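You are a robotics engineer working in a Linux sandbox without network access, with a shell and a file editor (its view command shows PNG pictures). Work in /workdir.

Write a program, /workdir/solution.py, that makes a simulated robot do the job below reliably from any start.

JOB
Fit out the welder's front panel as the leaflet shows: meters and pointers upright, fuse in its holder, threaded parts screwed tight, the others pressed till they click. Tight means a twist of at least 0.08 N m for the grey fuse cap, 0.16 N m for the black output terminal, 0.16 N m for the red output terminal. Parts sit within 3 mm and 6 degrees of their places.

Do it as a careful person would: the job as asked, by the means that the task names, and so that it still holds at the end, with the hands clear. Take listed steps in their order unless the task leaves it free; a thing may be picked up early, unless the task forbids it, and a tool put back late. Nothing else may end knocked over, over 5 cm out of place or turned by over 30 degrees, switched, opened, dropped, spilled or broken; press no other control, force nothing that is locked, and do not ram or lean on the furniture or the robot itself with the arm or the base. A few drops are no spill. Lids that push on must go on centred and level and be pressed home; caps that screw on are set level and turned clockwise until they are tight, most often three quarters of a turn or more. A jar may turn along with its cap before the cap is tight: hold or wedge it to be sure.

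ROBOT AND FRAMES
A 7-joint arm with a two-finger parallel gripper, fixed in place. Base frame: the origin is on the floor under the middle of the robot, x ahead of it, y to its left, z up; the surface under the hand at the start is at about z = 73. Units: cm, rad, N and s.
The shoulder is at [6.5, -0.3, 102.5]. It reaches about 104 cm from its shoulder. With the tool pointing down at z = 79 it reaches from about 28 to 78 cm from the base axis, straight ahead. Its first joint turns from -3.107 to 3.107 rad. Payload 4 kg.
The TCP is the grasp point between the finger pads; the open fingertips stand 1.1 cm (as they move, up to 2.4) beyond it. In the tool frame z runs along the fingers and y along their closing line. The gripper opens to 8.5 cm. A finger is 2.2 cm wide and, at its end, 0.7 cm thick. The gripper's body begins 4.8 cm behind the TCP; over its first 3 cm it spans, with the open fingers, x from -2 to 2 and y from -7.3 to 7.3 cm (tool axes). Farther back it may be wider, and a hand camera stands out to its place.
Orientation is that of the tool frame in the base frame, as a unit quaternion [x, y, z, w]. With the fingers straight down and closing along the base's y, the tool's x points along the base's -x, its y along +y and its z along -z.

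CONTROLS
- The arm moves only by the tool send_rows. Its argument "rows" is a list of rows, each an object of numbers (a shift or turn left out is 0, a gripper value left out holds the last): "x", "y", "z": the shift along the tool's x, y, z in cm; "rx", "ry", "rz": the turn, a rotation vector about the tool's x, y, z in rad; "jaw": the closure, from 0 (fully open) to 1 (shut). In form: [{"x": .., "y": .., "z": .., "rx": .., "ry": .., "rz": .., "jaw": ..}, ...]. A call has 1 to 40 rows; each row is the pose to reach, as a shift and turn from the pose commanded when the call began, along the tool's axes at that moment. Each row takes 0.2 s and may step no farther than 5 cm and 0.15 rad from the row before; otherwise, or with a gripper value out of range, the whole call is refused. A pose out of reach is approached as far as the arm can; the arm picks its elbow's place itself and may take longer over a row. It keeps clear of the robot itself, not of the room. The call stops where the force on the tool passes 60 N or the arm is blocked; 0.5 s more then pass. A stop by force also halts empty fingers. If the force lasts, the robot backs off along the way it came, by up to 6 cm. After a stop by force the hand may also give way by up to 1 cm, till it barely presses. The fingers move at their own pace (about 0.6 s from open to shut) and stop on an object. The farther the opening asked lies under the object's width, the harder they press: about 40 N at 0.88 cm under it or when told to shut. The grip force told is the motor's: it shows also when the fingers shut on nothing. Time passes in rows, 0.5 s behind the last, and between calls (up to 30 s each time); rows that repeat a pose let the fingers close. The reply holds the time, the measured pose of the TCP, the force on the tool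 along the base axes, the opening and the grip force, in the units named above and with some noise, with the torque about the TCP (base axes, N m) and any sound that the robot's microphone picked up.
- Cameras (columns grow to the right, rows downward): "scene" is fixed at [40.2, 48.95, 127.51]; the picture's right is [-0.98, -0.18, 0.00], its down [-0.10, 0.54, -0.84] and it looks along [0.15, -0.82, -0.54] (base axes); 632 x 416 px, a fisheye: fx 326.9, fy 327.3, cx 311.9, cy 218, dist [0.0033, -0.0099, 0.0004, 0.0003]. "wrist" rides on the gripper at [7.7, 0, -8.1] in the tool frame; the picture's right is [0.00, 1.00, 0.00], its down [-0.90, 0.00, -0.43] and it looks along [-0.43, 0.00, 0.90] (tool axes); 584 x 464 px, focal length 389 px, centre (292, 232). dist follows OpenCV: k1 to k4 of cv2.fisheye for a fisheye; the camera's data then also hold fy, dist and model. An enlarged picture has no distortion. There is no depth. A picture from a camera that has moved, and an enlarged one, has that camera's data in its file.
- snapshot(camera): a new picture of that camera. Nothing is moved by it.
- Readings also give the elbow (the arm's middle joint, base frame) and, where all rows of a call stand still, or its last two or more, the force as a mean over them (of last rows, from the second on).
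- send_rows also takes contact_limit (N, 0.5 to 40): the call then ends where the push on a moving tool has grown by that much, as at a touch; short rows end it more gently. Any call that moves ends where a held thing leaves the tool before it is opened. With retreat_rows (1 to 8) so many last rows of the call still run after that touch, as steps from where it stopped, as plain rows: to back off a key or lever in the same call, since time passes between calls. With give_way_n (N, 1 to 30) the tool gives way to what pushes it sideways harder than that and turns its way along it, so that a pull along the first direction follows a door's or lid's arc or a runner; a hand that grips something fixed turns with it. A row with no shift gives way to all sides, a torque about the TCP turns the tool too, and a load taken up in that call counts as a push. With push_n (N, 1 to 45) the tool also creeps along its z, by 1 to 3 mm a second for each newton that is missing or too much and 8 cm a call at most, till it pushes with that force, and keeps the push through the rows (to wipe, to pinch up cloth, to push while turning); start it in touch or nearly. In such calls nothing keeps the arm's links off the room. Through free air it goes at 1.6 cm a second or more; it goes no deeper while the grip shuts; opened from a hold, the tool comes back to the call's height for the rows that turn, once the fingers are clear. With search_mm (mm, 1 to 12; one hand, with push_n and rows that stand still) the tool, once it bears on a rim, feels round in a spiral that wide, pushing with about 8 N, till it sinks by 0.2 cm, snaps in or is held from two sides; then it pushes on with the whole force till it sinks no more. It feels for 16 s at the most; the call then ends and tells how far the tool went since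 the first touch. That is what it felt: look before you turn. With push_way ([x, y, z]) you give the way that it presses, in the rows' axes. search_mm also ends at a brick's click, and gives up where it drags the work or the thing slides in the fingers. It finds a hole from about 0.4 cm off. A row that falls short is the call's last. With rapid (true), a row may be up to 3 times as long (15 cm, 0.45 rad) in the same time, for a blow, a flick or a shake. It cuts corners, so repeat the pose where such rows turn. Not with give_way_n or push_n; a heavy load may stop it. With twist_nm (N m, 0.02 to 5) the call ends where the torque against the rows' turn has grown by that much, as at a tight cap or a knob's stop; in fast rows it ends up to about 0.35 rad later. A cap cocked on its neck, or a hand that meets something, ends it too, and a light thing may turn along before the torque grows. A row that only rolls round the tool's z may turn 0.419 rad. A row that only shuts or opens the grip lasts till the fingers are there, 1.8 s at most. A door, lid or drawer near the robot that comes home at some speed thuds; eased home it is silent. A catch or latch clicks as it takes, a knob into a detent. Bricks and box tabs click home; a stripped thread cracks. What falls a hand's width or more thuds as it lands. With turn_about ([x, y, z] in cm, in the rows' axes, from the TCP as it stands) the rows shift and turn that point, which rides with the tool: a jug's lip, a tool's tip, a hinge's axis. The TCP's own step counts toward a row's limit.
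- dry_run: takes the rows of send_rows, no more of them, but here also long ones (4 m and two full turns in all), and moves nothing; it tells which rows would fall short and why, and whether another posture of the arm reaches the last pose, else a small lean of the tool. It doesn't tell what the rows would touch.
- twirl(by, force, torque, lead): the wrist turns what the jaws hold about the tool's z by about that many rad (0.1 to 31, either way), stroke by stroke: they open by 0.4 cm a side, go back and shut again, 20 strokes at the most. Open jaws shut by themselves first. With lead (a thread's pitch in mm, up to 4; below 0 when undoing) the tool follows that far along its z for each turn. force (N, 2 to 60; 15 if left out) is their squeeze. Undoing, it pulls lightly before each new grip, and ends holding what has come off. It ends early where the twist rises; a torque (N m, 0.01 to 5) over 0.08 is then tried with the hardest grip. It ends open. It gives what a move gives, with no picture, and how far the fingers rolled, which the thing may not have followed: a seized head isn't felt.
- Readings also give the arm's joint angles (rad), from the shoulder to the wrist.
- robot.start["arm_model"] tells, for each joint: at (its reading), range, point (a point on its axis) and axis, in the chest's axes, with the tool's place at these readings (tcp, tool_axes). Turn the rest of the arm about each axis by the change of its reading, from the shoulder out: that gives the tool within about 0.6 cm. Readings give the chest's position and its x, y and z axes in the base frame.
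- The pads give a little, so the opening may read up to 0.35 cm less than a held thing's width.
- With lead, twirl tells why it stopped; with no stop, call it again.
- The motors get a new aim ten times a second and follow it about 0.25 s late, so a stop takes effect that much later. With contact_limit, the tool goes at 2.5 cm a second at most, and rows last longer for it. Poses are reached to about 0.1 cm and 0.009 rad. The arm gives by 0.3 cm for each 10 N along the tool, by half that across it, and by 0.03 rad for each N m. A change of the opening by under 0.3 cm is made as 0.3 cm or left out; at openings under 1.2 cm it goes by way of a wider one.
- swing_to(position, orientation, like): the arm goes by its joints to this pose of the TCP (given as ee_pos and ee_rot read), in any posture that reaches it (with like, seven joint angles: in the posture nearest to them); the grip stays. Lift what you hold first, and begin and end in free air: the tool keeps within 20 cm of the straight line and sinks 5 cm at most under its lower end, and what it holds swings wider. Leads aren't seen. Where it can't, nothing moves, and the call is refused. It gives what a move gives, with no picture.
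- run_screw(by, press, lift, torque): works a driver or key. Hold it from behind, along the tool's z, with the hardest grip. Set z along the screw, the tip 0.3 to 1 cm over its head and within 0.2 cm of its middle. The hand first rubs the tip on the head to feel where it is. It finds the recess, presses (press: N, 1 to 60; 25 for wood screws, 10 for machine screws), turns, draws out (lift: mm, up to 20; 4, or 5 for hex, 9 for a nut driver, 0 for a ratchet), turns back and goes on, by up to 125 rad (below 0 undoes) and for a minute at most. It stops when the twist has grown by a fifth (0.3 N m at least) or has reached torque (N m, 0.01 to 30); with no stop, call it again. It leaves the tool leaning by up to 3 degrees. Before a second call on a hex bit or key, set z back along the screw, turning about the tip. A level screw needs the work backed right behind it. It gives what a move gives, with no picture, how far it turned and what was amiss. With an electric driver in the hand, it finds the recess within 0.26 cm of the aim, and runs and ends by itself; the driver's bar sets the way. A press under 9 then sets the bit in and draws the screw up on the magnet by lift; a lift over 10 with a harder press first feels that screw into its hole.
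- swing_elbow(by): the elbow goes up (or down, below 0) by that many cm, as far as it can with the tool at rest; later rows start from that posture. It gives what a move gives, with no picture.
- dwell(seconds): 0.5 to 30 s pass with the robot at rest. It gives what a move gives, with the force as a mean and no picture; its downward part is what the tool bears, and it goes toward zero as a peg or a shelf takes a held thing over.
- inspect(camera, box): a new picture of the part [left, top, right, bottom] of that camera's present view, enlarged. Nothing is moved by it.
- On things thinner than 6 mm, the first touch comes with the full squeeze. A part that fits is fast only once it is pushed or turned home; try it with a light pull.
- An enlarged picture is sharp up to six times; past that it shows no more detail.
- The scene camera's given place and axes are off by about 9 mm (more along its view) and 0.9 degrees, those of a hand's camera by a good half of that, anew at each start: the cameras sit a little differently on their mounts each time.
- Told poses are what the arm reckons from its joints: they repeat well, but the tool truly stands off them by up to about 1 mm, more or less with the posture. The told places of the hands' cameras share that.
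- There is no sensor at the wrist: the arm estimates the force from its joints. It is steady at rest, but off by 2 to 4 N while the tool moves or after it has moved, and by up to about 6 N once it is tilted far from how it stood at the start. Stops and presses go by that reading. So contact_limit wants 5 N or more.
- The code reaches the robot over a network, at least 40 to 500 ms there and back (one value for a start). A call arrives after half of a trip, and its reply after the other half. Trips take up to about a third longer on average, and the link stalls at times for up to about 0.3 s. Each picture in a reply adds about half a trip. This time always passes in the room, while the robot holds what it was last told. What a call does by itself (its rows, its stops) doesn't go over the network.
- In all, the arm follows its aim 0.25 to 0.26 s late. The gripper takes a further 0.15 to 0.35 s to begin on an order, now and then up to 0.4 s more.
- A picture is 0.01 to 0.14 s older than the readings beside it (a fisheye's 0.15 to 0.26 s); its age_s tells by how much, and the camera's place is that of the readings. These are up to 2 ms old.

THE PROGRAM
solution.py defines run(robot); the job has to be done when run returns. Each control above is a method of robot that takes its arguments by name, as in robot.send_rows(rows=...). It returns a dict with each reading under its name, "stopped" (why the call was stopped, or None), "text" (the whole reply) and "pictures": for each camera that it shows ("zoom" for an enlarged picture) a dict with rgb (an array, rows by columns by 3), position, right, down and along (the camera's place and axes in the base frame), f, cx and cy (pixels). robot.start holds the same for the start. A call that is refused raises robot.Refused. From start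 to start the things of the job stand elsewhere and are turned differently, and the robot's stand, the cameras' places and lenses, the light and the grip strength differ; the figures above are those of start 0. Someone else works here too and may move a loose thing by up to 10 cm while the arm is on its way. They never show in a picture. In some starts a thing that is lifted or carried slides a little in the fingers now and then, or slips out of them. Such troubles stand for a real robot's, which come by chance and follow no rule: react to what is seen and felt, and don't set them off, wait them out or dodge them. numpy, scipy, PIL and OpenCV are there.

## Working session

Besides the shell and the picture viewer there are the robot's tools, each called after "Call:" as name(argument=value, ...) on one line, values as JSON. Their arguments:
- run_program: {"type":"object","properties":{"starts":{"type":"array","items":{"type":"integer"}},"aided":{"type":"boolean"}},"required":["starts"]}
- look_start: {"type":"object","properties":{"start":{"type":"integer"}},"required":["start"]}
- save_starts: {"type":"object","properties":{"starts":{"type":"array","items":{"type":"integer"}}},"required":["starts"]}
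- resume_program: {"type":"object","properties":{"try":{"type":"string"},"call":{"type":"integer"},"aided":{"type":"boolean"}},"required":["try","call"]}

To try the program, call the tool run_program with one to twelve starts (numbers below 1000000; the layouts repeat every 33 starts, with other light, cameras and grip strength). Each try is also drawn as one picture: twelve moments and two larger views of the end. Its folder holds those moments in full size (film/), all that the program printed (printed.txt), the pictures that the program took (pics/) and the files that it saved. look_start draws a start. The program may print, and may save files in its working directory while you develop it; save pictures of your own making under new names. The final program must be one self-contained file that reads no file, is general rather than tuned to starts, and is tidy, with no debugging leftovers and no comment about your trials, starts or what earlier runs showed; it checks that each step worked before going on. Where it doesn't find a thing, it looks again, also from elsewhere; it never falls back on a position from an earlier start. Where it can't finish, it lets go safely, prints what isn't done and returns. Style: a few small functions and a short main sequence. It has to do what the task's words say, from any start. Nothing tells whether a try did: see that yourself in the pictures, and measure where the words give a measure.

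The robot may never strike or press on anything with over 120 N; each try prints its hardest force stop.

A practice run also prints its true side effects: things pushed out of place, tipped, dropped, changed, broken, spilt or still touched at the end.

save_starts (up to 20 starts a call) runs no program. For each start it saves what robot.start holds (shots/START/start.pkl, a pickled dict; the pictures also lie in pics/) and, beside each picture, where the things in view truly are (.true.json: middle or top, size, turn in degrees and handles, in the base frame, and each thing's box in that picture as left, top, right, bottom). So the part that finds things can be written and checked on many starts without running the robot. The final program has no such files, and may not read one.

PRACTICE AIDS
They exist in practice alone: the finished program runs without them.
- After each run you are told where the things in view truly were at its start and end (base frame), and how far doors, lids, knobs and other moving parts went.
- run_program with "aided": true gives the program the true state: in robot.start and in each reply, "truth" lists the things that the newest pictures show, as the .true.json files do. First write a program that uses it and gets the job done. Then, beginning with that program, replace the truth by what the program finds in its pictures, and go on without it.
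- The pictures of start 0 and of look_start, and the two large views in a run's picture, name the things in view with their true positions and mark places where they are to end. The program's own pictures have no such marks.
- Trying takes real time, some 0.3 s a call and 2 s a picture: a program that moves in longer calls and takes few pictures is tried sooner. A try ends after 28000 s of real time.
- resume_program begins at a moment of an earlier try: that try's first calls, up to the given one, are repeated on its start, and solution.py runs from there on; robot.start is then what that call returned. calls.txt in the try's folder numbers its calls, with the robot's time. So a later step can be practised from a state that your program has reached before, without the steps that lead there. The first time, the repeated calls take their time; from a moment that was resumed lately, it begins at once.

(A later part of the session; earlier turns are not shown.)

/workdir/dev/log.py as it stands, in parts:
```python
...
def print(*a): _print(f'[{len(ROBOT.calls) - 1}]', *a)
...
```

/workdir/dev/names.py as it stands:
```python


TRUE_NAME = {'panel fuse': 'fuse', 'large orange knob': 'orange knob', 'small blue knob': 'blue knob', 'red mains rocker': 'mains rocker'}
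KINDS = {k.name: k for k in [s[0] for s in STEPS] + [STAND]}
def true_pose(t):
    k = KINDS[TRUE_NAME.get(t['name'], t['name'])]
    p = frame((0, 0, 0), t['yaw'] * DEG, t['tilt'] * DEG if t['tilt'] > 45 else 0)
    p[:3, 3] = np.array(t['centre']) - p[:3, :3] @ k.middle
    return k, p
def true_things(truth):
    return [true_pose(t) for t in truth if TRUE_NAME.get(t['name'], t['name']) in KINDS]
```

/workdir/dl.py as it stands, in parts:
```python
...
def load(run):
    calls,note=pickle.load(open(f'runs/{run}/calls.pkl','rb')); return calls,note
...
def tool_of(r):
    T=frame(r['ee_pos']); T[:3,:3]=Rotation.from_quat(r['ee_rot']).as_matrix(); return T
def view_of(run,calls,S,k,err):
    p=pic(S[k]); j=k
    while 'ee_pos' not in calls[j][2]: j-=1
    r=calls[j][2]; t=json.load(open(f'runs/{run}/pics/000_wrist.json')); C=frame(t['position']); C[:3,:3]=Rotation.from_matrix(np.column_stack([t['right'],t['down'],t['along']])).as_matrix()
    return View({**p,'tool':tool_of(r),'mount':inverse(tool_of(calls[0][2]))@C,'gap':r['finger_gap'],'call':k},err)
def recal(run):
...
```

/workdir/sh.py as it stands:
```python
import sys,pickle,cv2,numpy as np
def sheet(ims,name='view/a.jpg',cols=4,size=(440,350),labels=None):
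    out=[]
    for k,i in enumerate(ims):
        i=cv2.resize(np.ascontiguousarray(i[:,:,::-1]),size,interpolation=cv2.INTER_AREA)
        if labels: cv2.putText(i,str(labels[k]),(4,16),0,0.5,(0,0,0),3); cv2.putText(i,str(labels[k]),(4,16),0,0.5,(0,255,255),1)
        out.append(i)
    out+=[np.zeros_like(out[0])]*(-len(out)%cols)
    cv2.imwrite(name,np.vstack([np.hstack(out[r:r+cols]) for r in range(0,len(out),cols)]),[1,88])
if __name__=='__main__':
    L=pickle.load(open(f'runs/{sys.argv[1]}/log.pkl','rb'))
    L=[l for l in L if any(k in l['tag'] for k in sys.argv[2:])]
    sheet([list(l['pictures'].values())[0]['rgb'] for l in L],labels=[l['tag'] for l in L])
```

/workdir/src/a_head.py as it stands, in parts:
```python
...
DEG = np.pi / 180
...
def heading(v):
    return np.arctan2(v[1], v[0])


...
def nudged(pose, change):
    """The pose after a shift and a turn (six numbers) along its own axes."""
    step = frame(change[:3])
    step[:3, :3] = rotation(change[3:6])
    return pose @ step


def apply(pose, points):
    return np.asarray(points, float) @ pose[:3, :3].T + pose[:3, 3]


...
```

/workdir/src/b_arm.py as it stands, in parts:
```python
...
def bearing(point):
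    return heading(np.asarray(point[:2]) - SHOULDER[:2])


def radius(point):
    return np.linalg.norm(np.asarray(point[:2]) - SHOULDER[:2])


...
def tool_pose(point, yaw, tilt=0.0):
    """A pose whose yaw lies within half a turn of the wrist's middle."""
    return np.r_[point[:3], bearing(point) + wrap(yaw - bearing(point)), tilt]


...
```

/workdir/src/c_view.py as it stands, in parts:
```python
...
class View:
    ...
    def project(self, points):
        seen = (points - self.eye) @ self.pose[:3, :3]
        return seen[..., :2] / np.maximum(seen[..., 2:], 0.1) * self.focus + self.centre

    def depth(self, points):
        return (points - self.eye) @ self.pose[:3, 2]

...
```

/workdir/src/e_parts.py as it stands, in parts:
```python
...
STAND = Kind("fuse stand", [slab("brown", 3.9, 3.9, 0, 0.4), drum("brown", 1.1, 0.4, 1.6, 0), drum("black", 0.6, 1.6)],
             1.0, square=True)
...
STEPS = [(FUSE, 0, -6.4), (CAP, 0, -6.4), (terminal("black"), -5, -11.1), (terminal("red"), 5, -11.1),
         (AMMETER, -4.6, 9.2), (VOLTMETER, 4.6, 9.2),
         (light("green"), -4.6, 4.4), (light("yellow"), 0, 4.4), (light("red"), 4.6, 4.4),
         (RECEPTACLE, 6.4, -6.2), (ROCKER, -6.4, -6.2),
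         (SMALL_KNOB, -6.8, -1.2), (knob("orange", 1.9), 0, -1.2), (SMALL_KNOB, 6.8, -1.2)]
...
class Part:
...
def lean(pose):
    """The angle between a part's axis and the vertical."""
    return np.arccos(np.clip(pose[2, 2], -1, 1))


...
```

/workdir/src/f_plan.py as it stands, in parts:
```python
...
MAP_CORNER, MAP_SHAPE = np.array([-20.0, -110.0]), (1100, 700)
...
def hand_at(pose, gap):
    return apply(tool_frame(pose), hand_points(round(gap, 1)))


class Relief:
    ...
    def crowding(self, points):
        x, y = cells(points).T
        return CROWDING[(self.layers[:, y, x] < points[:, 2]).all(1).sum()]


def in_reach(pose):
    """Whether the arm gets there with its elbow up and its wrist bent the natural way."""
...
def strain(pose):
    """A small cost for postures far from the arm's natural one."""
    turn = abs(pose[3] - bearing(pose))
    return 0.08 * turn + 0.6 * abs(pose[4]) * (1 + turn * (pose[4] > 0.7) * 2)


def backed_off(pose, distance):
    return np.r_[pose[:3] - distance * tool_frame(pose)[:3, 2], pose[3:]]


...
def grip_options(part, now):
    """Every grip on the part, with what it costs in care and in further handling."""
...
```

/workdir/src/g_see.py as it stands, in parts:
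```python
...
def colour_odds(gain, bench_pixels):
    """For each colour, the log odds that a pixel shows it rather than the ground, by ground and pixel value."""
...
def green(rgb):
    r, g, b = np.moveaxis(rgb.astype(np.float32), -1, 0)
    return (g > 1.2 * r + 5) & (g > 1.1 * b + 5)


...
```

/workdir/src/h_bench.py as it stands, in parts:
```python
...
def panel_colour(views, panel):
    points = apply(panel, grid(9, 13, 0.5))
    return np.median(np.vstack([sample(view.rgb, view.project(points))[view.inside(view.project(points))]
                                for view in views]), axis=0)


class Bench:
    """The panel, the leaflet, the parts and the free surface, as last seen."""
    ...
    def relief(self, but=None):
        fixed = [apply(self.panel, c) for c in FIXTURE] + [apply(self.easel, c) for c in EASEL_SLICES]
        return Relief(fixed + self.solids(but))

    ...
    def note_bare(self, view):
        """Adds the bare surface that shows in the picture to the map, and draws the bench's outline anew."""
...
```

```bash
cd /workdir && export OMP_NUM_THREADS=1 && cat > t18.py <<'E'
"t18.py run call : why this grip"
from dl import *
run=sys.argv[1]; k=int(sys.argv[2]); calls,note,S,err,panel=recal(run)
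easel=[m[2] for m in note if m[0]=='find_easel'][0]
up=[m for m in note if m[0]=='update' and m[1]<=k+1][-1][2]
cg=[m for m in note if m[0]=='choose_grip' and m[1]<=k][-1][2]
things=[Part(kd,pl) for kd,*pl in STEPS]+[Part(STAND)]
for t,u in zip(things,up): t.pose=u[1]; t.fitted=u[2]
part=[t for t in things if t.kind.name==cg[0] and not t.fitted][0]; part.pose=cg[1]
b=Bench.__new__(Bench); b.panel=panel; b.easel=easel; b.things=things
print(part.pose.round(2), lean(part.pose)/DEG, heading(part.pose[:3,2])/DEG, 'bearing',bearing(part.centre)/DEG, radius(part.centre))
rel=b.relief(part); now=tool_pose(np.array(calls[k][2].get('ee_pos',calls[k-1][2].get('ee_pos'))),0)
for c,g in sorted(grip_options(part,now),key=lambda p:p[0])[:int(sys.argv[3])]:
    pts=[hand_at(g.pose,gap) for gap in (g.width,g.gap)]+[hand_at(backed_off(g.pose,d),g.gap) for d in (2,5)]
    print(round(c,2),g.pose[:3].round(1),(g.pose[3:]/DEG).round(),round(g.gap,1),g.end_tilt and round(g.end_tilt/DEG),in_reach(g.pose),in_reach(backed_off(g.pose,5)),[rel.crowding(p) for p in pts],round(strain(g.pose),2))
E
python t18.py 014_start3 259 22
```

```text
[[ 4.000e-02 -9.000e-01 -4.300e-01  2.866e+01]
 [-1.000e-01 -4.300e-01  9.000e-01 -4.665e+01]
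 [-9.900e-01  1.000e-02 -1.100e-01  7.422e+01]
 [ 0.000e+00  0.000e+00  0.000e+00  1.000e+00]] 96.08622486956475 115.62449714903435 bearing -64.09020225045799 50.47292118794355
3.49 [ 27.2 -43.6  75.3] [-64.  60.] 3.8 -36 False False [0.25, 0.25, 0.25, 0.0] 0.64
3.83 [ 27.4 -44.   75.7] [116. -36.] 3.8 60 False False [0.0, 0.0, 0.0, 0.0] 0.63
4.24 [ 27.  -43.2  75.3] [-64.  60.] 3.8 -36 False False [0.25, 0.25, 0.25, 0.0] 0.64
4.24 [ 27.4 -44.1  75.3] [-64.  60.] 3.8 -36 False False [0.0, 0.0, 0.0, 0.0] 0.64
4.49 [ 27.2 -43.6  75.3] [-64.  60.] 2.9 -36 False False [0.25, 0.25, 0.25, 0.0] 0.64
4.58 [ 27.6 -44.4  75.7] [116. -36.] 3.8 60 False False [0.0, 0.0, 0.0, 0.0] 0.63
4.58 [ 27.2 -43.5  75.7] [116. -36.] 3.8 60 False False [0.0, 0.0, 0.0, 0.0] 0.63
4.83 [ 27.4 -44.   75.7] [116. -36.] 2.9 60 False False [0.0, 0.0, 0.0, 0.0] 0.63
5.24 [ 27.  -43.2  75.3] [-64.  60.] 2.9 -36 False False [0.25, 0.25, 0.25, 0.0] 0.64
5.24 [ 27.4 -44.1  75.3] [-64.  60.] 2.9 -36 False False [0.0, 0.0, 0.0, 0.0] 0.64
5.58 [ 27.6 -44.4  75.7] [116. -36.] 2.9 60 False False [0.0, 0.0, 0.0, 0.0] 0.63
5.58 [ 27.2 -43.5  75.7] [116. -36.] 2.9 60 False False [0.0, 0.0, 0.0, 0.0] 0.63
6.04 [ 28.  -45.4  75.5] [26.  0.] 4.5 0.0 True True [0.0, 0.0, 0.0, 0.0] 0.13
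6.04 [ 28.4 -45.2  75.7] [ 26. -18.] 4.5 -18 True True [0.0, 0.0, 0.0, 0.0] 0.31
6.04 [ 28.7 -45.1  75.7] [ 26. -30.] 4.5 -30 True True [4.0, 4.0, 0.0, 0.0] 0.44
6.04 [ 28.8 -45.   75.7] [ 26. -36.] 4.5 -36 True True [4.0, 4.0, 0.25, 0.0] 0.5
6.04 [ 27.6 -45.6  75.7] [26. 20.] 4.5 20 True True [0.0, 0.0, 0.0, 0.0] 0.34
6.04 [ 27.3 -45.7  75.7] [26. 35.] 4.5 35 True True [0.0, 0.0, 0.0, 0.0] 0.49
6.04 [ 27.1 -45.8  75.5] [26. 48.] 4.5 48 True True [0.0, 0.0, 0.0, 0.0] 2.22
6.04 [ 27.  -45.9  75.3] [26. 60.] 4.5 60 True True [0.0, 0.0, 0.0, 0.0] 2.75
6.11 [ 27.7 -44.7  75.5] [-64.   0.] 3.8 0.0 True True [0.0, 0.0, 0.0, 0.0] 0.0
6.11 [ 27.9 -45.1  75.8] [-64. -18.] 3.8 -18 True True [0.0, 0.0, 0.0, 0.0] 0.19
```

```bash
cd /workdir && export OMP_NUM_THREADS=1 && python tr.py 014_start7 36 130 | cut -c1-170; python tr.py 014_start7 190 240 | cut -c1-150;  python tr.py 014_start7 322 348 | cut -c1-150
```

```text
36 aim_at t80 [46.53 23.78 82.24] y140 t-36 g8.53 Fz-0  T[51.9 19.2 73.5] 50 90 
   grip [50.05 20.62 75.76] [140. -36.] 1.0 54
38 take t85 [47.81 22.48 79.77] y140 t-36 g2.65 Fz-0  T[51.9 19.2 73.5] 50 90 
39 take t88 [50.07 20.62 75.76] y140 t-36 g2.65 Fz1  T[51.9 19.2 73.5] 50 90 
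41 set_gap t90 [50.05 20.65 75.77] y140 t-36 g0.99 Fz1  T[51.9 19.2 73.5] 50 90 
42 lift t91 [50.06 20.63 83.01] y140 t-36 g0.99 Fz2  T[51.9 19.2 80.7] 50 91 
43 set_down t96 [55.46 27.83 80.91] y92 t54 g0.99 Fz2  T[55.5 30.1 78.6] 2 179 
45 set_down t98 [55.45 27.81 81.0] y91 t54 g0.99 Fz1  T[55.5 30.1 78.7] 2 179 
46 set_down t99 [55.48 27.83 78.18] y91 t54 g0.99 Fz1  T[55.5 30.1 75.9] 2 179 
47 set_down t101 [55.44 27.8 77.21] y91 t54 g0.99 Fz2 stop 6: the force on the tool chan T[55.5 30.0 74.9] 2 180 
48 check_hold t102 [55.43 27.81 77.22] y91 t54 g0.99 Fz2  T[55.5 30.1 74.9] 2 180 
49 set_gap t103 [55.43 27.81 77.22] y91 t54 g2.60 Fz2   
50 let_go t105 [55.59 21.45 81.95] y91 t54 g2.60 Fz2   
   grip [55.44 30.08 78.38] [91.  0.] 1.13 None
51 raise_elbow t108 [55.63 21.39 81.87] y91 t54 g2.60 Fz2   
52 aim_at t112 [55.49 30.06 86.32] y91 t-0 g8.53 Fz-1   
   grip [55.41 30.09 78.1 ] [90.  0.] 1.0 None
54 take t117 [55.38 30.08 83.12] y90 t-0 g2.65 Fz-1   
55 take t120 [55.39 30.09 78.14] y90 t-0 g2.65 Fz-0   
57 set_gap t122 [55.37 30.13 78.16] y90 t0 g0.99 Fz-1  T[55.4 30.1 74.9] 2 179 
58 lift t123 [55.32 30.15 85.34] y90 t0 g0.99 Fz-0  T[55.4 30.1 82.1] 2 179 
59 line_up t125 [49.09 2.44 85.31] y90 t0 g0.99 Fz0  T[49.2 2.4 82.0] 2 179 
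61 line_up t127 [49.13 2.49 85.32] y90 t0 g0.99 Fz0  T[49.2 2.4 82.1] 2 180 
62 insert t129 [49.12 2.5 83.22] y90 t0 g0.99 Fz-1  T[49.2 2.4 80.0] 2 180 
63 press t139 [48.92 2.51 80.51] y90 t0 g0.99 Fz-0 went: [-0.18 0.0 -0.02] stop 2: it sank and bears again o T[49.1 2.5 77.3] 2 178 
64 check_hold t140 [48.92 2.51 80.5] y90 t0 g0.99 Fz-0  T[49.1 2.5 77.3] 2 178 
65 set_gap t141 [48.9 2.5 80.49] y90 t0 g1.81 Fz-0  T[49.1 2.5 77.3] 2 180 
66 let_go t142 [48.85 2.48 88.53] y90 t0 g1.81 Fz-0  T[49.1 2.5 77.3] 2 180 
   grip [ 46.82 -13.38  76.4 ] [90.  0.] 2.5 None
68 aim_at t149 [46.76 -13.39 84.34] y90 t0 g8.53 Fz0  T[46.8 -13.5 74.3] -135 0 
   grip [ 46.73 -13.38  76.4 ] [90.  0.] 2.5 None
70 take t154 [46.74 -13.41 81.42] y90 t-0 g4.07 Fz2  T[46.8 -13.5 74.3] -135 0 
71 take t157 [46.68 -13.41 76.37] y90 t-0 g4.07 Fz-0  T[46.8 -13.5 74.3] -135 0 
73 set_gap t158 [46.69 -13.4 76.41] y90 t-0 g2.48 Fz-0  T[46.7 -13.5 74.3] -136 0 
74 lift t160 [46.66 -13.42 83.69] y90 t-0 g2.48 Fz-2  T[46.7 -13.5 81.6] -136 0 
75 line_up t162 [49.12 2.5 83.58] y90 t-0 g2.48 Fz1  T[49.2 2.4 81.5] -136 0 
77 line_up t164 [49.13 2.59 83.6] y90 t-0 g2.48 Fz1  T[49.2 2.5 81.5] -136 0 
78 insert t165 [49.02 2.51 82.88] y90 t-0 g2.48 Fz0  T[49.1 2.4 80.8] -136 1 
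79 press t183 [49.05 2.59 80.29] y89 t-0 g2.48 Fz8 went: [-0.01 -0.01 -0.52] T[49.1 2.5 78.7] -133 0 
80 set_gap t185 [49.03 2.59 80.28] y89 t-0 g3.32 Fz0  T[49.1 2.5 78.7] -133 0 
81 screw_tight t186 [48.64 3.12 79.9] y89 t-0 g3.36 Fz0  T[49.1 2.5 78.7] -133 0 
82 screw_tight t243 [49.05 2.53 79.57] y-43 t-1 g3.77 Fz0 fingers rolled: 12.654 stopped: the twist at the wrist ro T[49.1 2.5 78.3] -135 0 
83 let_go t244 [49.09 2.42 87.59] y-43 t-1 g3.77 Fz-1  T[49.1 2.5 78.3] -135 0 
   grip [79.46 33.68 76.7 ] [ 0. 20.] 3.84 20
85 raise_elbow t247 [49.1 2.44 87.54] y-43 t-1 g3.77 Fz-1  T[80.1 33.6 74.6] -51 0 
86 aim_at t250 [76.6 33.82 84.11] y-0 t20 g8.53 Fz1  T[80.1 33.6 74.6] -51 0 
   grip [79.68 33.62 76.7 ] [ 0. 20.] 3.84 20
88 take t255 [77.92 33.7 81.39] y-0 t20 g5.40 Fz1  T[80.1 33.6 74.6] -51 0 
89 take t258 [79.65 33.62 76.7] y-0 t20 g5.40 Fz0  T[80.1 33.6 74.6] -51 0 
91 set_gap t259 [79.65 33.61 76.69] y0 t20 g3.77 Fz0  T[80.1 33.6 74.6] -51 0 
92 lift t261 [79.59 33.66 83.78] y0 t20 g3.77 Fz-0  T[80.0 33.6 81.7] -51 0 
93 set_down t264 [60.03 29.75 80.57] y29 t20 g3.77 Fz0  T[60.4 29.9 78.4] -23 0 
95 set_down t266 [57.46 29.79 80.76] y30 t20 g3.77 Fz0  T[57.9 30.0 78.6] -22 0 
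96 set_down t267 [57.45 29.8 77.98] y30 t20 g3.77 Fz-0  T[57.9 30.0 75.9] -22 0 
97 set_down t269 [57.56 29.83 76.71] y30 t20 g3.77 Fz4  T[58.0 30.0 74.6] -22 0 
98 set_gap t272 [57.55 29.83 76.72] y30 t20 g5.40 Fz1  T[58.0 30.0 74.6] -22 0 
99 let_go t273 [55.16 28.48 84.24] y30 t20 g5.40 Fz0  T[58.0 30.0 74.6] -22 0 
   grip [58.01 30.09 77.08] [30.  0.] 3.84 None
100 aim_at t274 [57.97 30.11 85.06] y30 t0 g8.53 Fz-1  T[58.0 30.0 74.6] -22 0 
   grip [57.95 30.09 77.13] [30.  0.] 3.84 None
102 take t278 [57.98 30.08 82.11] y30 t-0 g5.40 Fz1  T[58.0 30.0 74.6] -22 0 
103 take t281 [57.89 30.07 77.07] y30 t-0 g5.40 Fz-0  T[58.0 30.0 74.6] -22 0 
105 set_gap t283 [57.89 30.07 77.07] y30 t-0 g3.77 Fz-0  T[57.9 30.0 74.6] -22 0 
106 lift t284 [57.88 30.06 84.24] y30 t-0 g3.77 Fz-1  T[57.9 30.0 81.8] -22 0 
107 line_up t286 [44.32 7.44 84.24] y60 t0 g3.77 Fz-1  T[44.4 7.4 81.7] 8 0 
109 line_up t288 [44.33 7.42 84.21] y60 t0 g3.77 Fz-1  T[44.4 7.4 81.7] 8 0 
110 insert t290 [44.27 7.41 81.35] y60 t0 g3.77 Fz0  T[44.3 7.4 78.9] 8 0 
111 press t298 [44.33 7.5 80.09] y60 t-1 g3.77 Fz0 went: [0.0 0.01 -0.04] stop 2: it sank and bears again o T[44.4 7.5 77.6] 5 0 
112 check_hold t299 [44.33 7.5 80.09] y60 t-1 g3.77 Fz0  T[44.4 7.5 77.6] 5 0 
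113 set_gap t300 [44.33 7.5 80.09] y60 t-1 g4.56 Fz0  T[44.4 7.5 77.6] 5 0 
114 screw_tight t301 [44.46 7.63 80.11] y60 t0 g4.56 Fz-1  T[44.4 7.5 77.6] 5 0 
115 screw_tight t367 [44.35 7.52 79.54] y150 t0 g5.52 Fz-1 fingers rolled: 17.279 T[44.4 7.5 77.1] 94 0 
116 screw_tight t392 [44.35 7.51 79.51] y-125 t1 g5.60 Fz1 fingers rolled: 1.239 stopped: the twist at the wrist ro T[44.4 7.5 77.0] 8 0 
117 let_go t393 [44.39 7.52 87.6] y-125 t0 g5.60 Fz-1  T[44.4 7.5 77.0] 8 0 
   grip [ 61.82 -15.91  77.13] [-120.    0.] 3.84 None
119 raise_elbow t396 [44.37 7.56 87.5] y-125 t0 g5.60 Fz-0  T[61.9 -16.1 74.6] -51 0 
120 aim_at t399 [61.76 -15.98 85.13] y-120 t0 g8.48 Fz0  T[61.9 -16.1 74.6] -51 0 
   grip [ 61.79 -16.21  77.13] [-120.    0.] 3.84 None
122 take t402 [61.73 -16.28 82.16] y-120 t0 g5.47 Fz-1  T[54.1 -16.8 74.6] -56 0 
123 take t405 [61.72 -16.24 77.1] y-120 t0 g5.47 Fz0  T[54.1 -16.8 74.6] -56 0 
125 let_go t406 [61.68 -16.25 85.09] y-120 t0 g5.47 Fz-1  T[54.1 -16.8 74.6] -56 0 
126 search t411 [58.46 -15.25 94.33] y-16 t25 g8.48 Fz0  T[54.1 -16.8 74.6] -56 0 
   grip [ 54.09 -16.66  77.13] [-15.   0.] 3.84 None
128 aim_at t414 [54.1 -16.66 85.18] y-15 t-0 g8.48 Fz-1  T[54.1 -16.8 74.6] -56 0 
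   grip [ 54.12 -16.72  77.13] [-15.   0.] 3.84 None
130 take t417 [54.17 -16.74 82.2] y-15 t0 g5.47 Fz0  T[54.1 -16.8 74.6] -56 0 
190 lift t633 [41.26 -19.57 82.71] y8 t0 g2.84 Fz0  T[41.2 -19.6 81.3] 97 95 
191 set_down t635 [52.25 -24.64 79.47] y62 t-0 g2.84 Fz-0  T[52.2 -24.7 78.1] 146 95 
193 set_down t638 [52.18 -24.73 80.76] y62 t-0 g2.80 Fz0  T[52.2 -24.8 79.4] 146 95 
194 set_down t639 [52.26 -24.57 77.95] y62 t0 g2.80 Fz-1  T[52.3 -24.7 76.6] 148 95 
195 set_down t640 [52.21 -24.58 76.47] y62 t0 g2.84 Fz-0  T[52.2 -24.7 75.1] 149 95 
196 set_gap t642 [52.27 -24.65 76.55] y62 t0 g4.40 Fz0  T[53.0 -24.6 74.1] 79 96 
197 let_go t644 [52.32 -24.69 84.52] y62 t0 g4.40 Fz-0  T[53.0 -24.6 74.1] 79 96 
198 raise_elbow t646 [52.29 -24.6 84.48] y62 t0 g4.40 Fz-1  T[53.0 -24.6 74.1] 79 96 
199 search t650 [49.94 -23.38 94.4] y-28 t26 g8.53 Fz1  T[53.0 -24.6 74.1] 79 96 
   grip [ 52.36 -24.19  75.57] [-28.   0.] 2.2 0.0
201 aim_at t653 [52.37 -24.19 83.51] y-28 t-0 g8.53 Fz0  T[53.0 -24.6 74.1] 79 96 
   grip [ 52.41 -24.27  75.57] [-26.   0.] 2.2 0.0
203 take t655 [52.39 -24.25 80.54] y-26 t-0 g3.84 Fz-1  T[53.0 -24.6 74.1] 79 96 
204 take t659 [52.43 -24.3 75.66] y-26 t-0 g3.84 Fz-1  T[53.0 -24.6 74.1] 79 96 
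206 set_gap t661 [52.43 -24.31 75.64] y-26 t-0 g2.16 Fz-1  T[53.0 -24.6 74.1] 81 96 
207 lift t662 [52.41 -24.29 82.92] y-26 t-0 g2.16 Fz-1  T[53.0 -24.6 81.4] 81 96 
208 set_down t663 [52.3 -24.64 79.62] y-28 t-0 g2.16 Fz-0  T[52.9 -25.0 78.1] 79 96 
210 set_down t665 [52.26 -24.57 79.63] y-28 t0 g2.16 Fz-1  T[52.8 -24.9 78.2] 79 96 
211 set_down t666 [52.32 -24.63 76.87] y-28 t0 g2.16 Fz-1  T[52.9 -25.0 75.4] 79 96 
212 set_down t668 [52.29 -24.63 75.6] y-28 t0 g2.16 Fz0 stop 6: the force on the tool chan T[52.9 -25.0 74.1] 78 96 
213 check_hold t669 [52.3 -24.63 75.6] y-28 t0 g2.16 Fz-0  T[52.9 -25.0 74.1] 78 96 
214 set_gap t670 [52.25 -24.6 75.59] y-28 t0 g3.77 Fz-1  T[52.4 -25.6 74.1] -138 96 
215 let_go t672 [52.2 -24.52 83.48] y-28 t0 g3.77 Fz-0  T[52.6 -25.2 74.1] 151 96 
   grip [ 52.25 -24.6   75.52] [-28.   0.] 2.2 0.0
216 aim_at t674 [52.2 -24.52 83.49] y-28 t0 g8.53 Fz-0  T[52.6 -25.2 74.1] 151 96 
   grip [ 52.   -24.8   75.57] [-30.   0.] 2.2 0.0
218 take t676 [52.02 -24.84 80.54] y-30 t-0 g3.77 Fz-2  T[52.6 -25.2 74.1] 151 96 
219 take t679 [51.99 -24.77 75.54] y-30 t-0 g3.77 Fz-0  T[52.6 -25.2 74.1] 151 96 
221 set_gap t681 [51.99 -24.76 75.53] y-30 t0 g2.16 Fz-0  T[52.6 -25.2 74.1] 134 96 
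222 lift t682 [51.93 -24.76 82.74] y-30 t-0 g2.16 Fz-1  T[52.6 -25.2 81.3] 134 96 
223 set_down t683 [52.13 -24.51 79.5] y-28 t0 g2.16 Fz-0  T[52.8 -24.9 78.1] 136 96 
225 set_down t685 [52.11 -24.52 79.51] y-28 t0 g2.16 Fz-1  T[52.8 -24.9 78.1] 136 96 
226 set_down t686 [52.2 -24.5 76.74] y-28 t0 g2.16 Fz-1  T[52.9 -24.9 75.3] 137 96 
227 set_down t688 [52.21 -24.55 75.51] y-28 t0 g2.16 Fz-0 stop 6: the force on the tool chan T[52.9 -24.9 74.1] 135 96 
228 check_hold t690 [52.21 -24.55 75.51] y-28 t0 g2.16 Fz-0  T[52.9 -24.9 74.1] 135 96 
229 set_gap t691 [52.21 -24.55 75.51] y-28 t0 g3.77 Fz-1  T[53.1 -24.4 74.1] 76 96 
230 let_go t692 [52.16 -24.41 83.53] y-28 t0 g3.77 Fz-1  T[53.1 -24.4 74.1] 76 96 
   grip [ 52.33 -24.61  75.56] [-28.   0.] 2.2 0.0
231 aim_at t694 [52.31 -24.6 83.55] y-28 t0 g8.48 Fz-1  T[53.1 -24.4 74.1] 76 96 
   grip [ 52.46 -24.08  75.57] [-24.   0.] 2.2 0.0
233 take t696 [52.41 -24.08 80.58] y-24 t0 g3.84 Fz-2  T[53.1 -24.4 74.1] 76 96 
234 take t700 [52.43 -24.09 75.65] y-24 t0 g3.84 Fz-1  T[53.1 -24.4 74.1] 76 96 
236 set_gap t702 [52.48 -24.11 75.63] y-24 t0 g2.16 Fz-1  T[53.1 -24.4 74.1] 75 96 
237 lift t703 [52.47 -24.09 82.86] y-24 t-0 g2.16 Fz-1  T[53.1 -24.4 81.4] 75 96 
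238 set_down t704 [52.31 -24.56 79.7] y-28 t0 g2.16 Fz-0  T[52.9 -24.9 78.2] 72 96 
240 set_down t706 [52.27 -24.52 79.67] y-28 t0 g2.16 Fz-1  T[52.9 -24.9 78.2] 71 96 
   grip [ 51.96 -24.69  75.57] [-30.   0.] 2.2 0.0
323 take t821 [51.95 -24.67 80.59] y-30 t0 g3.77 Fz-1  T[52.6 -25.1 74.1] 79 96 
324 take t824 [51.99 -24.72 75.57] y-30 t0 g3.77 Fz-1  T[52.6 -25.1 74.1] 79 96 
326 set_gap t826 [52.03 -24.62 75.63] y-30 t-0 g2.16 Fz1  T[52.6 -25.0 74.1] 78 96 
327 lift t827 [52.0 -24.59 82.83] y-30 t-0 g2.16 Fz-2  T[52.6 -25.0 81.3] 78 96 
328 set_down t828 [52.15 -24.59 79.6] y-28 t0 g2.16 Fz-2  T[52.8 -25.0 78.1] 81 96 
330 lift t831 [52.19 -24.56 82.43] y-28 t0 g2.16 Fz-2  T[52.8 -24.9 80.9] 81 96 
331 recover t836 [52.21 -24.55 75.61] y-28 t0 g2.16 Fz0 stop 3: the force on the tool chan T[52.8 -24.9 74.1] 75 94 
332 set_gap t837 [52.21 -24.55 75.61] y-28 t0 g3.16 Fz-0  T[52.9 -24.7 74.1] 75 96 
333 let_go t838 [52.17 -24.56 83.66] y-28 t0 g3.16 Fz0  T[52.9 -24.7 74.1] 75 96 
   grip [ 52.35 -24.63  75.94] [-26.   0.] 2.2 0.0
334 aim_at t840 [52.37 -24.62 83.96] y-26 t0 g8.48 Fz0  T[52.9 -24.7 74.1] 75 96 
   grip [ 52.25 -24.31  75.57] [-26.   0.] 2.2 0.0
336 take t842 [52.26 -24.26 80.55] y-26 t0 g3.84 Fz1  T[52.9 -24.7 74.1] 75 96 
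337 take t845 [52.22 -24.29 75.51] y-26 t0 g3.84 Fz0  T[52.9 -24.7 74.1] 75 96 
339 set_gap t847 [52.23 -24.31 75.56] y-26 t0 g2.16 Fz0  T[52.9 -24.7 74.2] 73 96 
340 lift t848 [52.17 -24.3 82.77] y-26 t0 g2.16 Fz-1  T[52.9 -24.7 81.4] 73 96 
341 set_down t849 [52.18 -24.52 79.49] y-28 t0 g2.16 Fz-0  T[52.8 -24.9 78.1] 71 96 
343 set_down t851 [52.18 -24.54 79.52] y-28 t0 g2.16 Fz-0  T[52.8 -25.0 78.2] 71 96 
344 set_down t852 [52.18 -24.56 76.83] y-28 t0 g2.16 Fz-0  T[52.8 -24.9 75.4] 71 96 
345 set_down t854 [52.17 -24.55 75.48] y-28 t0 g2.16 Fz1 stop 6: the force on the tool chan T[52.9 -25.0 74.1] 71 96 
346 check_hold t856 [52.18 -24.56 75.48] y-28 t0 g2.16 Fz0  T[52.9 -25.0 74.1] 71 96 
347 set_gap t857 [52.19 -24.56 75.48] y-28 t0 g3.77 Fz0  T[52.9 -24.9 74.1] 71 96 
348 let_go t858 [52.15 -24.51 83.53] y-28 t0 g3.77 Fz-0  T[52.9 -24.9 74.1] 71 96 
```

```bash
cd /workdir && export OMP_NUM_THREADS=1 && python tr.py 014_start3 138 198 | cut -c1-150; python - <<'E'
from dl import *
calls,note=load('014_start7')
for k in (79,80,81,113,114): print(calls[k][1], calls[k][2]['ee_pos'], np.round(calls[k][2]['joint angles'],2))
print(calls[82][2]['text'])
E
```

```text
138 check_hold t514 [57.82 -33.65 79.4] y45 t-0 g4.81 Fz-1  T[57.8 -33.7 76.7] -135 0 
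139 set_gap t515 [57.85 -33.63 79.27] y45 t-0 g5.68 Fz-1  T[57.8 -33.7 76.7] -135 0 
140 let_go t517 [57.91 -33.61 87.21] y45 t-0 g5.68 Fz-2  T[57.8 -33.7 76.7] -135 0 
   grip [ 28.54 -49.02  77.11] [-68.   0.] 5.2 None
142 aim_at t521 [28.56 -49.01 85.13] y-68 t0 g8.49 Fz-3  T[28.5 -48.9 74.5] 67 0 
   grip [ 28.47 -48.88  77.11] [-68.   0.] 5.2 None
144 take t524 [28.46 -48.91 82.13] y-68 t0 g6.81 Fz-0  T[28.5 -48.9 74.5] 67 0 
145 take t527 [28.54 -48.89 77.07] y-68 t0 g6.81 Fz-2  T[28.5 -48.9 74.5] 67 0 
147 set_gap t528 [28.52 -48.89 77.1] y-68 t0 g5.20 Fz-2  T[28.5 -48.9 74.5] 67 0 
148 lift t530 [28.5 -48.8 84.4] y-68 t0 g4.83 Fz-3 stop 3: the held thing left the to T[32.0 -47.6 75.5] 100 77 
149 check_hold t531 [28.5 -48.8 84.39] y-68 t0 g4.92 Fz-2  T[31.9 -47.7 75.4] 98 73 
150 search t532 [26.99 -45.62 94.42] y-65 t26 g8.51 Fz-1  T[31.9 -47.7 75.4] 98 73 
   grip [ 33.11 -47.15  76.75] [ 22. -18.] 5.2 56
152 aim_at t538 [35.44 -46.26 84.37] y22 t-18 g8.51 Fz-0  T[31.9 -47.7 75.4] 98 73 
   grip [ 33.22 -47.24  76.75] [ 22. -18.] 5.2 56
154 take t542 [34.67 -46.63 81.52] y22 t-18 g6.81 Fz-1  T[31.9 -47.7 75.4] 98 73 
155 take t544 [33.13 -47.24 76.71] y22 t-18 g6.81 Fz-2  T[31.9 -47.7 75.4] 98 73 
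157 let_go t546 [35.43 -46.3 84.35] y22 t-18 g6.81 Fz-2  T[31.9 -47.7 75.4] 98 73 
   grip [ 31.   -47.52  76.61] [ 0. 35.] 5.2 -39
158 aim_at t549 [26.47 -47.5 83.21] y0 t35 g8.51 Fz-3  T[31.9 -47.7 75.4] 98 73 
   grip [ 33.21 -47.25  76.75] [ 22. -18.] 5.2 56
160 raise_elbow t552 [26.42 -47.52 83.17] y0 t35 g8.51 Fz-3  T[31.9 -47.7 75.4] 98 73 
161 aim_at t555 [35.52 -46.41 84.31] y22 t-18 g8.51 Fz-2  T[31.9 -47.7 75.4] 98 73 
   grip [ 33.31 -47.19  76.75] [ 22. -18.] 5.2 56
163 take t558 [34.81 -46.57 81.59] y22 t-18 g6.81 Fz-2  T[31.9 -47.7 75.4] 98 73 
164 take t561 [33.31 -47.2 76.68] y22 t-18 g6.81 Fz-2  T[31.9 -47.7 75.4] 98 73 
166 let_go t563 [35.62 -46.33 84.32] y22 t-18 g6.81 Fz-1  T[31.9 -47.7 75.4] 98 73 
   grip [ 31.6  -47.61  76.45] [-172.  -36.] 5.2 54
167 aim_at t570 [26.88 -48.28 82.94] y-172 t-36 g8.51 Fz-2  T[31.9 -47.7 75.4] 98 73 
   grip [ 33.58 -47.01  76.61] [-158.   35.] 5.2 -39
169 raise_elbow t573 [26.89 -48.29 82.92] y-172 t-36 g8.51 Fz-3  T[31.9 -47.7 75.4] 98 73 
170 aim_at t576 [37.87 -45.32 83.23] y-158 t35 g8.51 Fz-3  T[31.9 -47.7 75.4] 98 73 
   grip [ 33.49 -47.06  76.61] [-158.   35.] 5.2 -39
172 take t578 [36.1 -45.97 80.72] y-158 t35 g6.81 Fz-2  T[31.9 -47.7 75.4] 98 73 
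173 take t581 [33.5 -47.05 76.6] y-158 t35 g6.81 Fz-3  T[31.9 -47.7 75.4] 98 73 
175 set_gap t582 [33.5 -47.04 76.61] y-158 t35 g5.15 Fz-3  T[31.9 -47.7 75.4] 98 73 
176 lift t584 [33.48 -47.0 83.79] y-158 t35 g5.15 Fz-3  T[31.8 -47.7 82.6] 98 73 
177 set_down t590 [31.32 -47.96 80.39] y-3 t-40 g5.15 Fz-2  T[30.6 -48.0 78.4] -135 1 
179 set_down t593 [31.3 -47.99 80.54] y-3 t-38 g5.15 Fz-2  T[30.6 -48.0 78.5] -134 0 
180 set_down t594 [31.28 -47.94 77.74] y-3 t-38 g5.15 Fz-3  T[30.6 -47.9 75.7] -134 0 
181 set_down t596 [31.28 -47.96 76.53] y-3 t-38 g5.15 Fz-2 stop 6: the force on the tool chan T[30.6 -47.9 74.5] -134 0 
182 check_hold t597 [31.28 -47.96 76.53] y-3 t-38 g5.15 Fz-2  T[30.6 -47.9 74.5] -134 0 
183 set_gap t598 [31.29 -47.96 76.52] y-3 t-38 g6.76 Fz-2  T[30.6 -47.9 74.5] -134 0 
184 let_go t599 [36.26 -48.14 82.75] y-3 t-38 g6.76 Fz-2  T[30.6 -47.9 74.5] -134 0 
   grip [ 30.58 -47.92  77.14] [-46.   0.] 5.2 None
185 aim_at t602 [30.54 -47.93 85.22] y-46 t-0 g8.51 Fz-1  T[30.6 -47.9 74.5] -134 0 
   grip [ 30.63 -47.88  77.11] [-44.   0.] 5.2 None
187 take t605 [30.68 -47.88 82.08] y-44 t-0 g6.83 Fz-0  T[30.6 -47.9 74.5] -134 0 
188 take t608 [30.62 -47.9 77.09] y-44 t-0 g6.83 Fz-1  T[30.6 -47.9 74.5] -134 0 
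190 set_gap t610 [30.6 -47.86 77.1] y-44 t0 g5.20 Fz-1  T[30.6 -47.9 74.5] -134 0 
191 lift t611 [30.59 -47.86 84.29] y-44 t0 g5.20 Fz-2  T[30.6 -47.9 81.7] -134 0 
192 line_up t612 [51.3 -40.13 84.34] y-45 t0 g5.20 Fz-3  T[51.3 -40.2 81.7] -135 0 
194 line_up t615 [51.33 -40.09 84.3] y-45 t-1 g5.20 Fz-3  T[51.3 -40.1 81.7] -135 1 
195 insert t617 [51.34 -40.11 81.39] y-45 t-1 g5.20 Fz-3  T[51.3 -40.1 78.8] -135 1 
196 set_gap t618 [51.35 -40.11 81.37] y-45 t-1 g5.20 Fz-3  T[51.3 -40.1 78.8] -135 1 
197 press t630 [51.34 -40.11 79.33] y-45 t0 g5.20 Fz-2 went: [-0.05 0.05 -0.12] heard: snap stop 2: it sank and bears again o T[51.3 -40.2 76.7] -135 
198 check_hold t632 [51.34 -40.11 79.33] y-45 t0 g5.20 Fz-2  T[51.3 -40.2 76.7] -135 0 
{'rows': [{}, {}], 'push_n': 8, 'search_mm': 3, 'push_way': [0.0028308209880304426, -0.005651653193463741, 0.999980022434806]} [49.05, 2.59, 80.29] [ 0.27  0.63  0.3   1.9  -0.29  0.65  1.76]
{'rows': [{'jaw': 0.6141176470588234}]} [49.03, 2.59, 80.28] [ 0.26  0.63  0.3   1.9  -0.28  0.65  1.76]
{'rows': [{'x': 0.019848857833531852, 'y': 0.014949017662260644, 'z': 0.007324358315969448, 'rx': 0.00567740074490327, 'ry': 0.002788715927395655, 'rz': -7.916355336505009e-06}]} [48.64, 3.12, 79.9] [ 0.28  0.64  0.3   1.9  -0.29  0.65  1.74]
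{'rows': [{'jaw': 0.4623529411764705}]} [44.33, 7.5, 80.09] [ 0.05  0.59 -0.2   2.01  0.23  0.57  0.63]
{'rows': [{'x': 0.11119639315602114, 'y': 0.0015771927210579406, 'z': -0.01719692552707386, 'rx': 0.0009409163463146222, 'ry': 0.014398771527305735, 'rz': -6.774137285761621e-06}]} [44.46, 7.63, 80.11] [ 0.04  0.58 -0.21  2.02  0.22  0.56  0.64]
time_s: 243.2
ee_pos: [49.05, 2.53, 79.57]
ee_rot: [0.932, -0.363, -0.008, -0.002]
wrist_force: [-1.0, 1.6, 0.3]
mean force: [-1.01, 1.76, 0.21]
moment: [-0.35, -0.48, -0.01]
finger_gap: 3.77
gripper_force: 0.0
joint angles: [0.333, 0.668, 0.419, 1.89, -0.424, 0.684, -0.401]
elbow: [31.01, 8.1, 135.31]
chest position: [0.01, -0.0, 102.47]
chest axes: [[1.0, 0.0, 0.0], [0.0, 1.0, 0.0], [0.0, 0.0, 1.0]]
fingers rolled: 12.654
strokes: 6
stopped: the twist at the wrist rose to the torque asked for
```

```bash
cd /workdir && export OMP_NUM_THREADS=1 && cat >> dl.py <<'E'
def bench_at(run,k):
    "the Bench as logged up to call k (odds rebuilt from the survey)"
    calls,note,S,err,panel=recal(run)
    V=[view_of(run,calls,S,j,err) for j in list(S)[1:] if 'survey' in calls[j][3]]
    b=Bench.__new__(Bench); b.panel=panel; b.gain=70/panel_colour(V,panel)
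    b.odds=colour_odds(b.gain,np.vstack([v.rgb[green(v.rgb)][::7] for v in V]))
    b.easel=[m[2] for m in note if m[0]=='find_easel'][0]
    b.parts=[Part(kd,pl) for kd,*pl in STEPS]; b.things=b.parts+[Part(STAND)]; b.bare=np.zeros(MAP_SHAPE,np.uint8)
    for v in V: b.note_bare(v)
    set_state(b,note,k)
    return b,calls,note,S,err
def set_state(b,note,k):
    for t,u in zip(b.things,[m for m in note if m[0]=='update' and m[1]<=k][-1][2]): t.pose,t.fitted,t.quality=u[1:4]; t.in_place=t.fitted
def outline(im,view,kind,pose,col):
    for _,c in kind.pieces:
        cv2.polylines(im,[cv2.convexHull(np.rint(view.project(apply(pose,c))*16).astype(np.int32))],True,col,1,cv2.LINE_AA,4)
def crop(im,view,centre,half=5,size=380):
    p=view.project(centre); r=half*view.focus/view.depth(centre); s=size/2/r
    return cv2.warpAffine(im,np.array([[s,0,size/2-s*p[0]],[0,s,size/2-s*p[1]]]),(size,size),flags=cv2.INTER_CUBIC)
E
cat > t19.py <<'E'
"t19.py run partindex calls... : logged pose over the picture"
from dl import *
run=sys.argv[1]; n=int(sys.argv[2]); calls,note,S,err,panel=recal(run); ims=[]; labs=[]
for k in map(int,sys.argv[3:]):
    v=view_of(run,calls,S,k,err); u=[m for m in note if m[0]=='update' and m[1]<=k][-1][2][n]; kind=(STEPS+[(STAND,)])[n][0]; im=v.rgb.copy()
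    if u[1] is not None: outline(im,v,kind,u[1],(255,0,255)); im=crop(im,v,apply(u[1],kind.middle))
    ims.append(im); labs.append(f'{k} q{u[3]:.2f} '+(f'{heading(u[1][:3,2])/DEG:.0f} {lean(u[1])/DEG:.0f}' if u[1] is not None else ''))
sheet(ims,labels=labs,cols=4,size=(380,380))
E
python t19.py 014_start3 5 151 153 156 159 162 165 168 171
python - <<'E'
from dl import *
for run in sorted(os.listdir('runs')):
    if run<'012' or not os.path.exists(f'runs/{run}/calls.pkl'): continue
    calls,note=load(run); prev=None
    for i,(n,kw,r,tag) in enumerate(calls):
        if 'ee_pos' not in r: continue
        if n=='send_rows' and prev and not r['stopped'] and 'push_n' not in kw:
            w=kw['rows'][-1]; T=nudged(tool_of(prev),np.array([w.get(k,0) for k in 'x y z rx ry rz'.split()]))
            d=np.array(r['ee_pos'])-T[:3,3]; L=np.linalg.norm([w.get(k,0) for k in 'xyz'])
            if np.linalg.norm(d)>0.35+0.01*L: print(run,i,tag[:50],d.round(2),round(L,1),'| prev',calls[i-1][3][:40])
        prev=r
E
```

```text
013_start11 62 grey fuse cap|screw_tight [-0.1   0.01 -0.56] 0.1 | prev grey fuse cap|set_gap<screw_tight
013_start11 79 black output terminal|screw_tight [-0.04  0.27 -0.4 ] 0.1 | prev black output terminal|set_gap<screw_tigh
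013_start11 97 red output terminal|screw_tight [ 0.05 -0.22 -0.36] 0.1 | prev red output terminal|set_gap<screw_tight
013_start22 93 black output terminal|screw_tight [-0.19 -0.07 -0.37] 0.1 | prev black output terminal|set_gap<screw_tigh
013_start22 111 red output terminal|screw_tight [ 0.06 -0.04 -0.45] 0.1 | prev red output terminal|set_gap<screw_tight
013_start22 184 |let_go<recover [-0.52  0.93 -1.78] 5.0 | prev |set_gap<let_go<recover
013_start22 186 |let_go<recover [-0.99  2.21 -4.18] 5.0 | prev |set_gap<let_go<recover
013_start22 188 |let_go<recover [-0.98  2.13 -4.14] 5.0 | prev |set_gap<let_go<recover
013_start22 190 |let_go<recover [-1.03  2.16 -4.21] 5.0 | prev |set_gap<let_go<recover
013_start22 192 |let_go<recover [-1.02  2.26 -4.21] 5.0 | prev |set_gap<let_go<recover
013_start22 194 |let_go<recover [-1.01  2.17 -4.1 ] 5.0 | prev |set_gap<let_go<recover
013_start29 73 grey fuse cap|screw_tight [-0.06  0.61 -0.38] 0.0 | prev grey fuse cap|set_gap<screw_tight
013_start29 90 black output terminal|screw_tight [-0.06  0.02 -0.43] 0.2 | prev black output terminal|set_gap<screw_tigh
013_start29 126 red output terminal|travel<set_down [0.96 1.7  2.32] 4.1 | prev red output terminal|lift<take
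013_start29 128 |travel<set_down<recover [0.92 1.68 3.2 ] 3.7 | prev |lift<recover
013_start29 132 |recover [ -0.09   0.1  -19.03] 19.9 | prev |let_go<recover
013_start3 62 grey fuse cap|screw_tight [ 0.27  0.02 -0.33] 0.1 | prev grey fuse cap|set_gap<screw_tight
013_start3 97 black output terminal|set_gap<take [0.17 0.11 0.45] 0.0 | prev black output terminal|take
013_start3 99 |let_go<recover [-0.1  -0.15 -0.46] 8.0 | prev |set_gap<let_go<recover
013_start3 104 black output terminal|set_gap<take [0.13 0.13 0.47] 0.0 | prev black output terminal|take
013_start3 105 black output terminal|lift<take [-0.19 -0.15 -0.5 ] 7.4 | prev black output terminal|set_gap<take
014_start3 84 black output terminal|screw_tight [-0.33  0.06 -0.4 ] 0.1 | prev black output terminal|set_gap<screw_tigh
014_start7 81 grey fuse cap|screw_tight [-0.41  0.51 -0.37] 0.0 | prev grey fuse cap|set_gap<screw_tight
```

View /workdir/view/a.jpg

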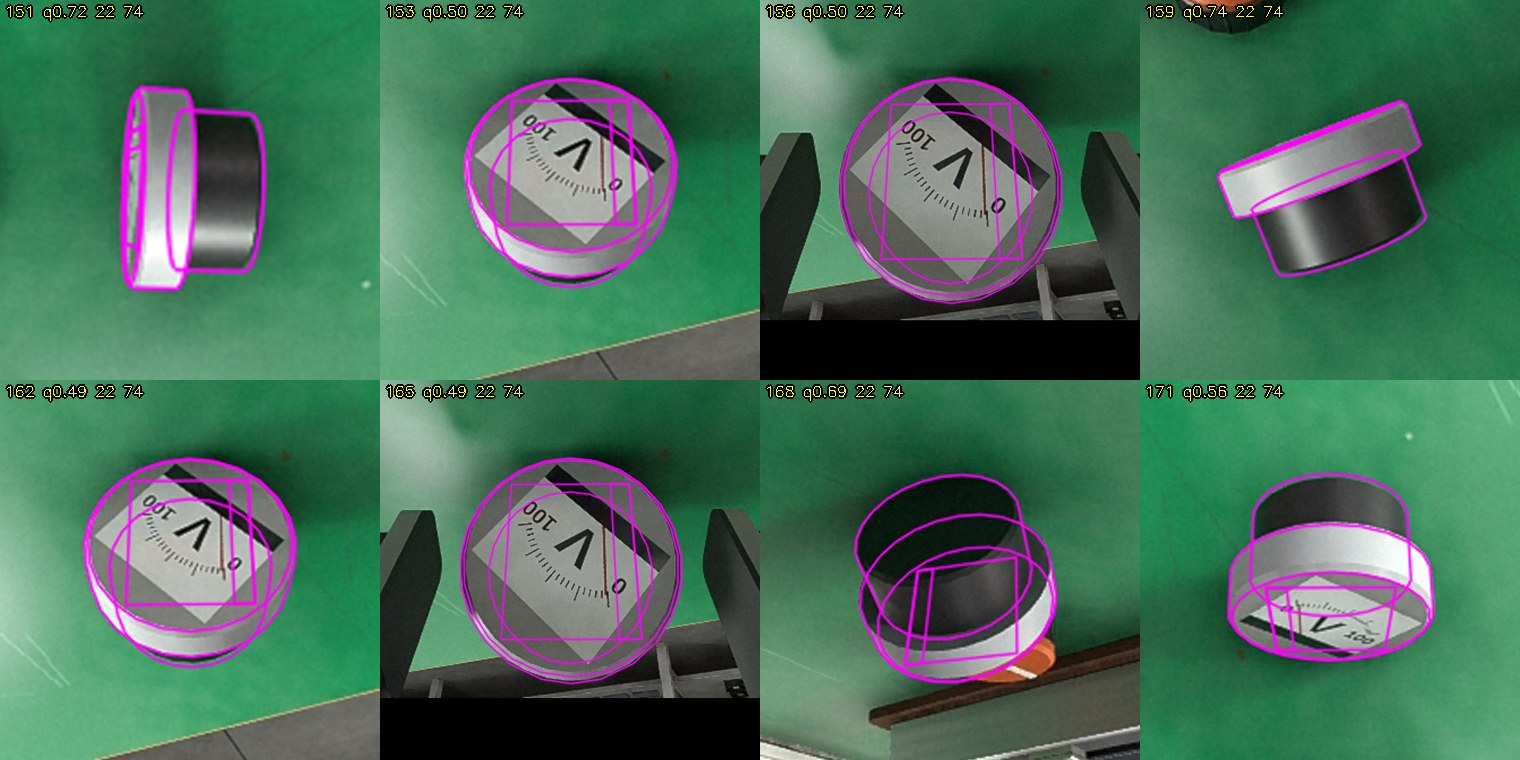

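```bash
cd /workdir && cat > solution.py <<'E'
def run(robot):
    def show(n,r): print(n, r['time_s'], r['ee_pos'], r['wrist_force'], r['stopped'])
    show('start', robot.start)
    show('push', robot.send_rows(rows=[{}], push_n=3))
    show('open', robot.send_rows(rows=[{'jaw':0.4}]))
    show('move', robot.send_rows(rows=[{'x':0.01}]))
E
grep -n "" runs/014_start7/calls.txt | sed -n 78,84p | cut -c1-200
```

```text
78:78 164.6 s send_rows
79:79 183.2 s send_rows
80:80 184.9 s send_rows
81:81 185.8 s send_rows
82:82 243.2 s twirl
83:83 244.3 s send_rows
84:84 244.6 s snapshot
```

Call:
resume_program(try="014_start7", call=79)

```text
start 7: the program ran to its end; ended at 187 s after 3 calls; force stops 0; side effects: none; picture: runs/015_start7/film.png
truly, at the start (base frame, cm): panel fuse middle [51.9, 19.2, 73.5], turned 50.0 degrees; square ammeter middle [61.9, 19.3, 74.5], turned -99.0 degrees; round voltmeter middle [50.2, -25.7, 74.5], turned -7.0 degrees; green pilot light middle [41.2, -19.6, 74.1], turned 97.0 degrees; yellow pilot light middle [70.8, 25.6, 74.1], turned -169.0 degrees; red pilot light middle [43.7, 29.2, 74.1], turned -164.0 degrees; large orange knob middle [35.7, -2.2, 74.0], turned 175.0 degrees; small blue knob middle [46.0, -19.7, 74.0], turned -77.0 degrees; small blue knob middle [36.4, -12.5, 74.0], turned 137.0 degrees; red mains rocker middle [73.3, 32.2, 74.5], turned 98.0 degrees; remote receptacle middle [37.1, 17.3, 74.3], turned -52.0 degrees; grey fuse cap middle [46.8, -13.5, 74.3], turned -135.0 degrees; black output terminal middle [80.1, 33.6, 74.6], turned -51.0 degrees; red output terminal middle [61.9, -16.1, 74.6], turned -51.0 degrees; panel leaflet middle [85.4, -2.7, 86.3], turned -91.0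 degrees
truly, at the end (base frame, cm): round voltmeter middle [50.2, -25.7, 74.5], turned -7.0 degrees; green pilot light middle [41.2, -19.6, 74.1], turned 97.0 degrees; red pilot light middle [43.7, 29.2, 74.1], turned -164.0 degrees; large orange knob middle [35.7, -2.2, 74.0], turned 175.0 degrees; small blue knob middle [46.0, -19.7, 74.0], turned -77.0 degrees; small blue knob middle [36.4, -12.5, 74.0], turned 137.0 degrees; remote receptacle middle [37.1, 17.3, 74.3], turned -52.0 degrees; grey fuse cap middle [49.1, 2.5, 78.7], turned -133.0 degrees; red output terminal middle [61.9, -16.1, 74.6], turned -51.0 degrees; fuse stand middle [49.0, 23.6, 73.8], turned -115.0 degrees; panel leaflet middle [85.4, -2.7, 86.3], turned -91.0 degrees
start 183.2 [49.04, 2.56, 80.31] [3.8, -7.3, 7.7] None
push 184.0 [49.04, 2.59, 80.31] [4.1, -5.1, 3.7] None
open 185.8 [49.04, 2.58, 80.31] [-1.5, 0.6, 0.4] None
move 186.7 [48.57, 3.1, 80.01] [-0.7, 1.0, 0.0] None
```

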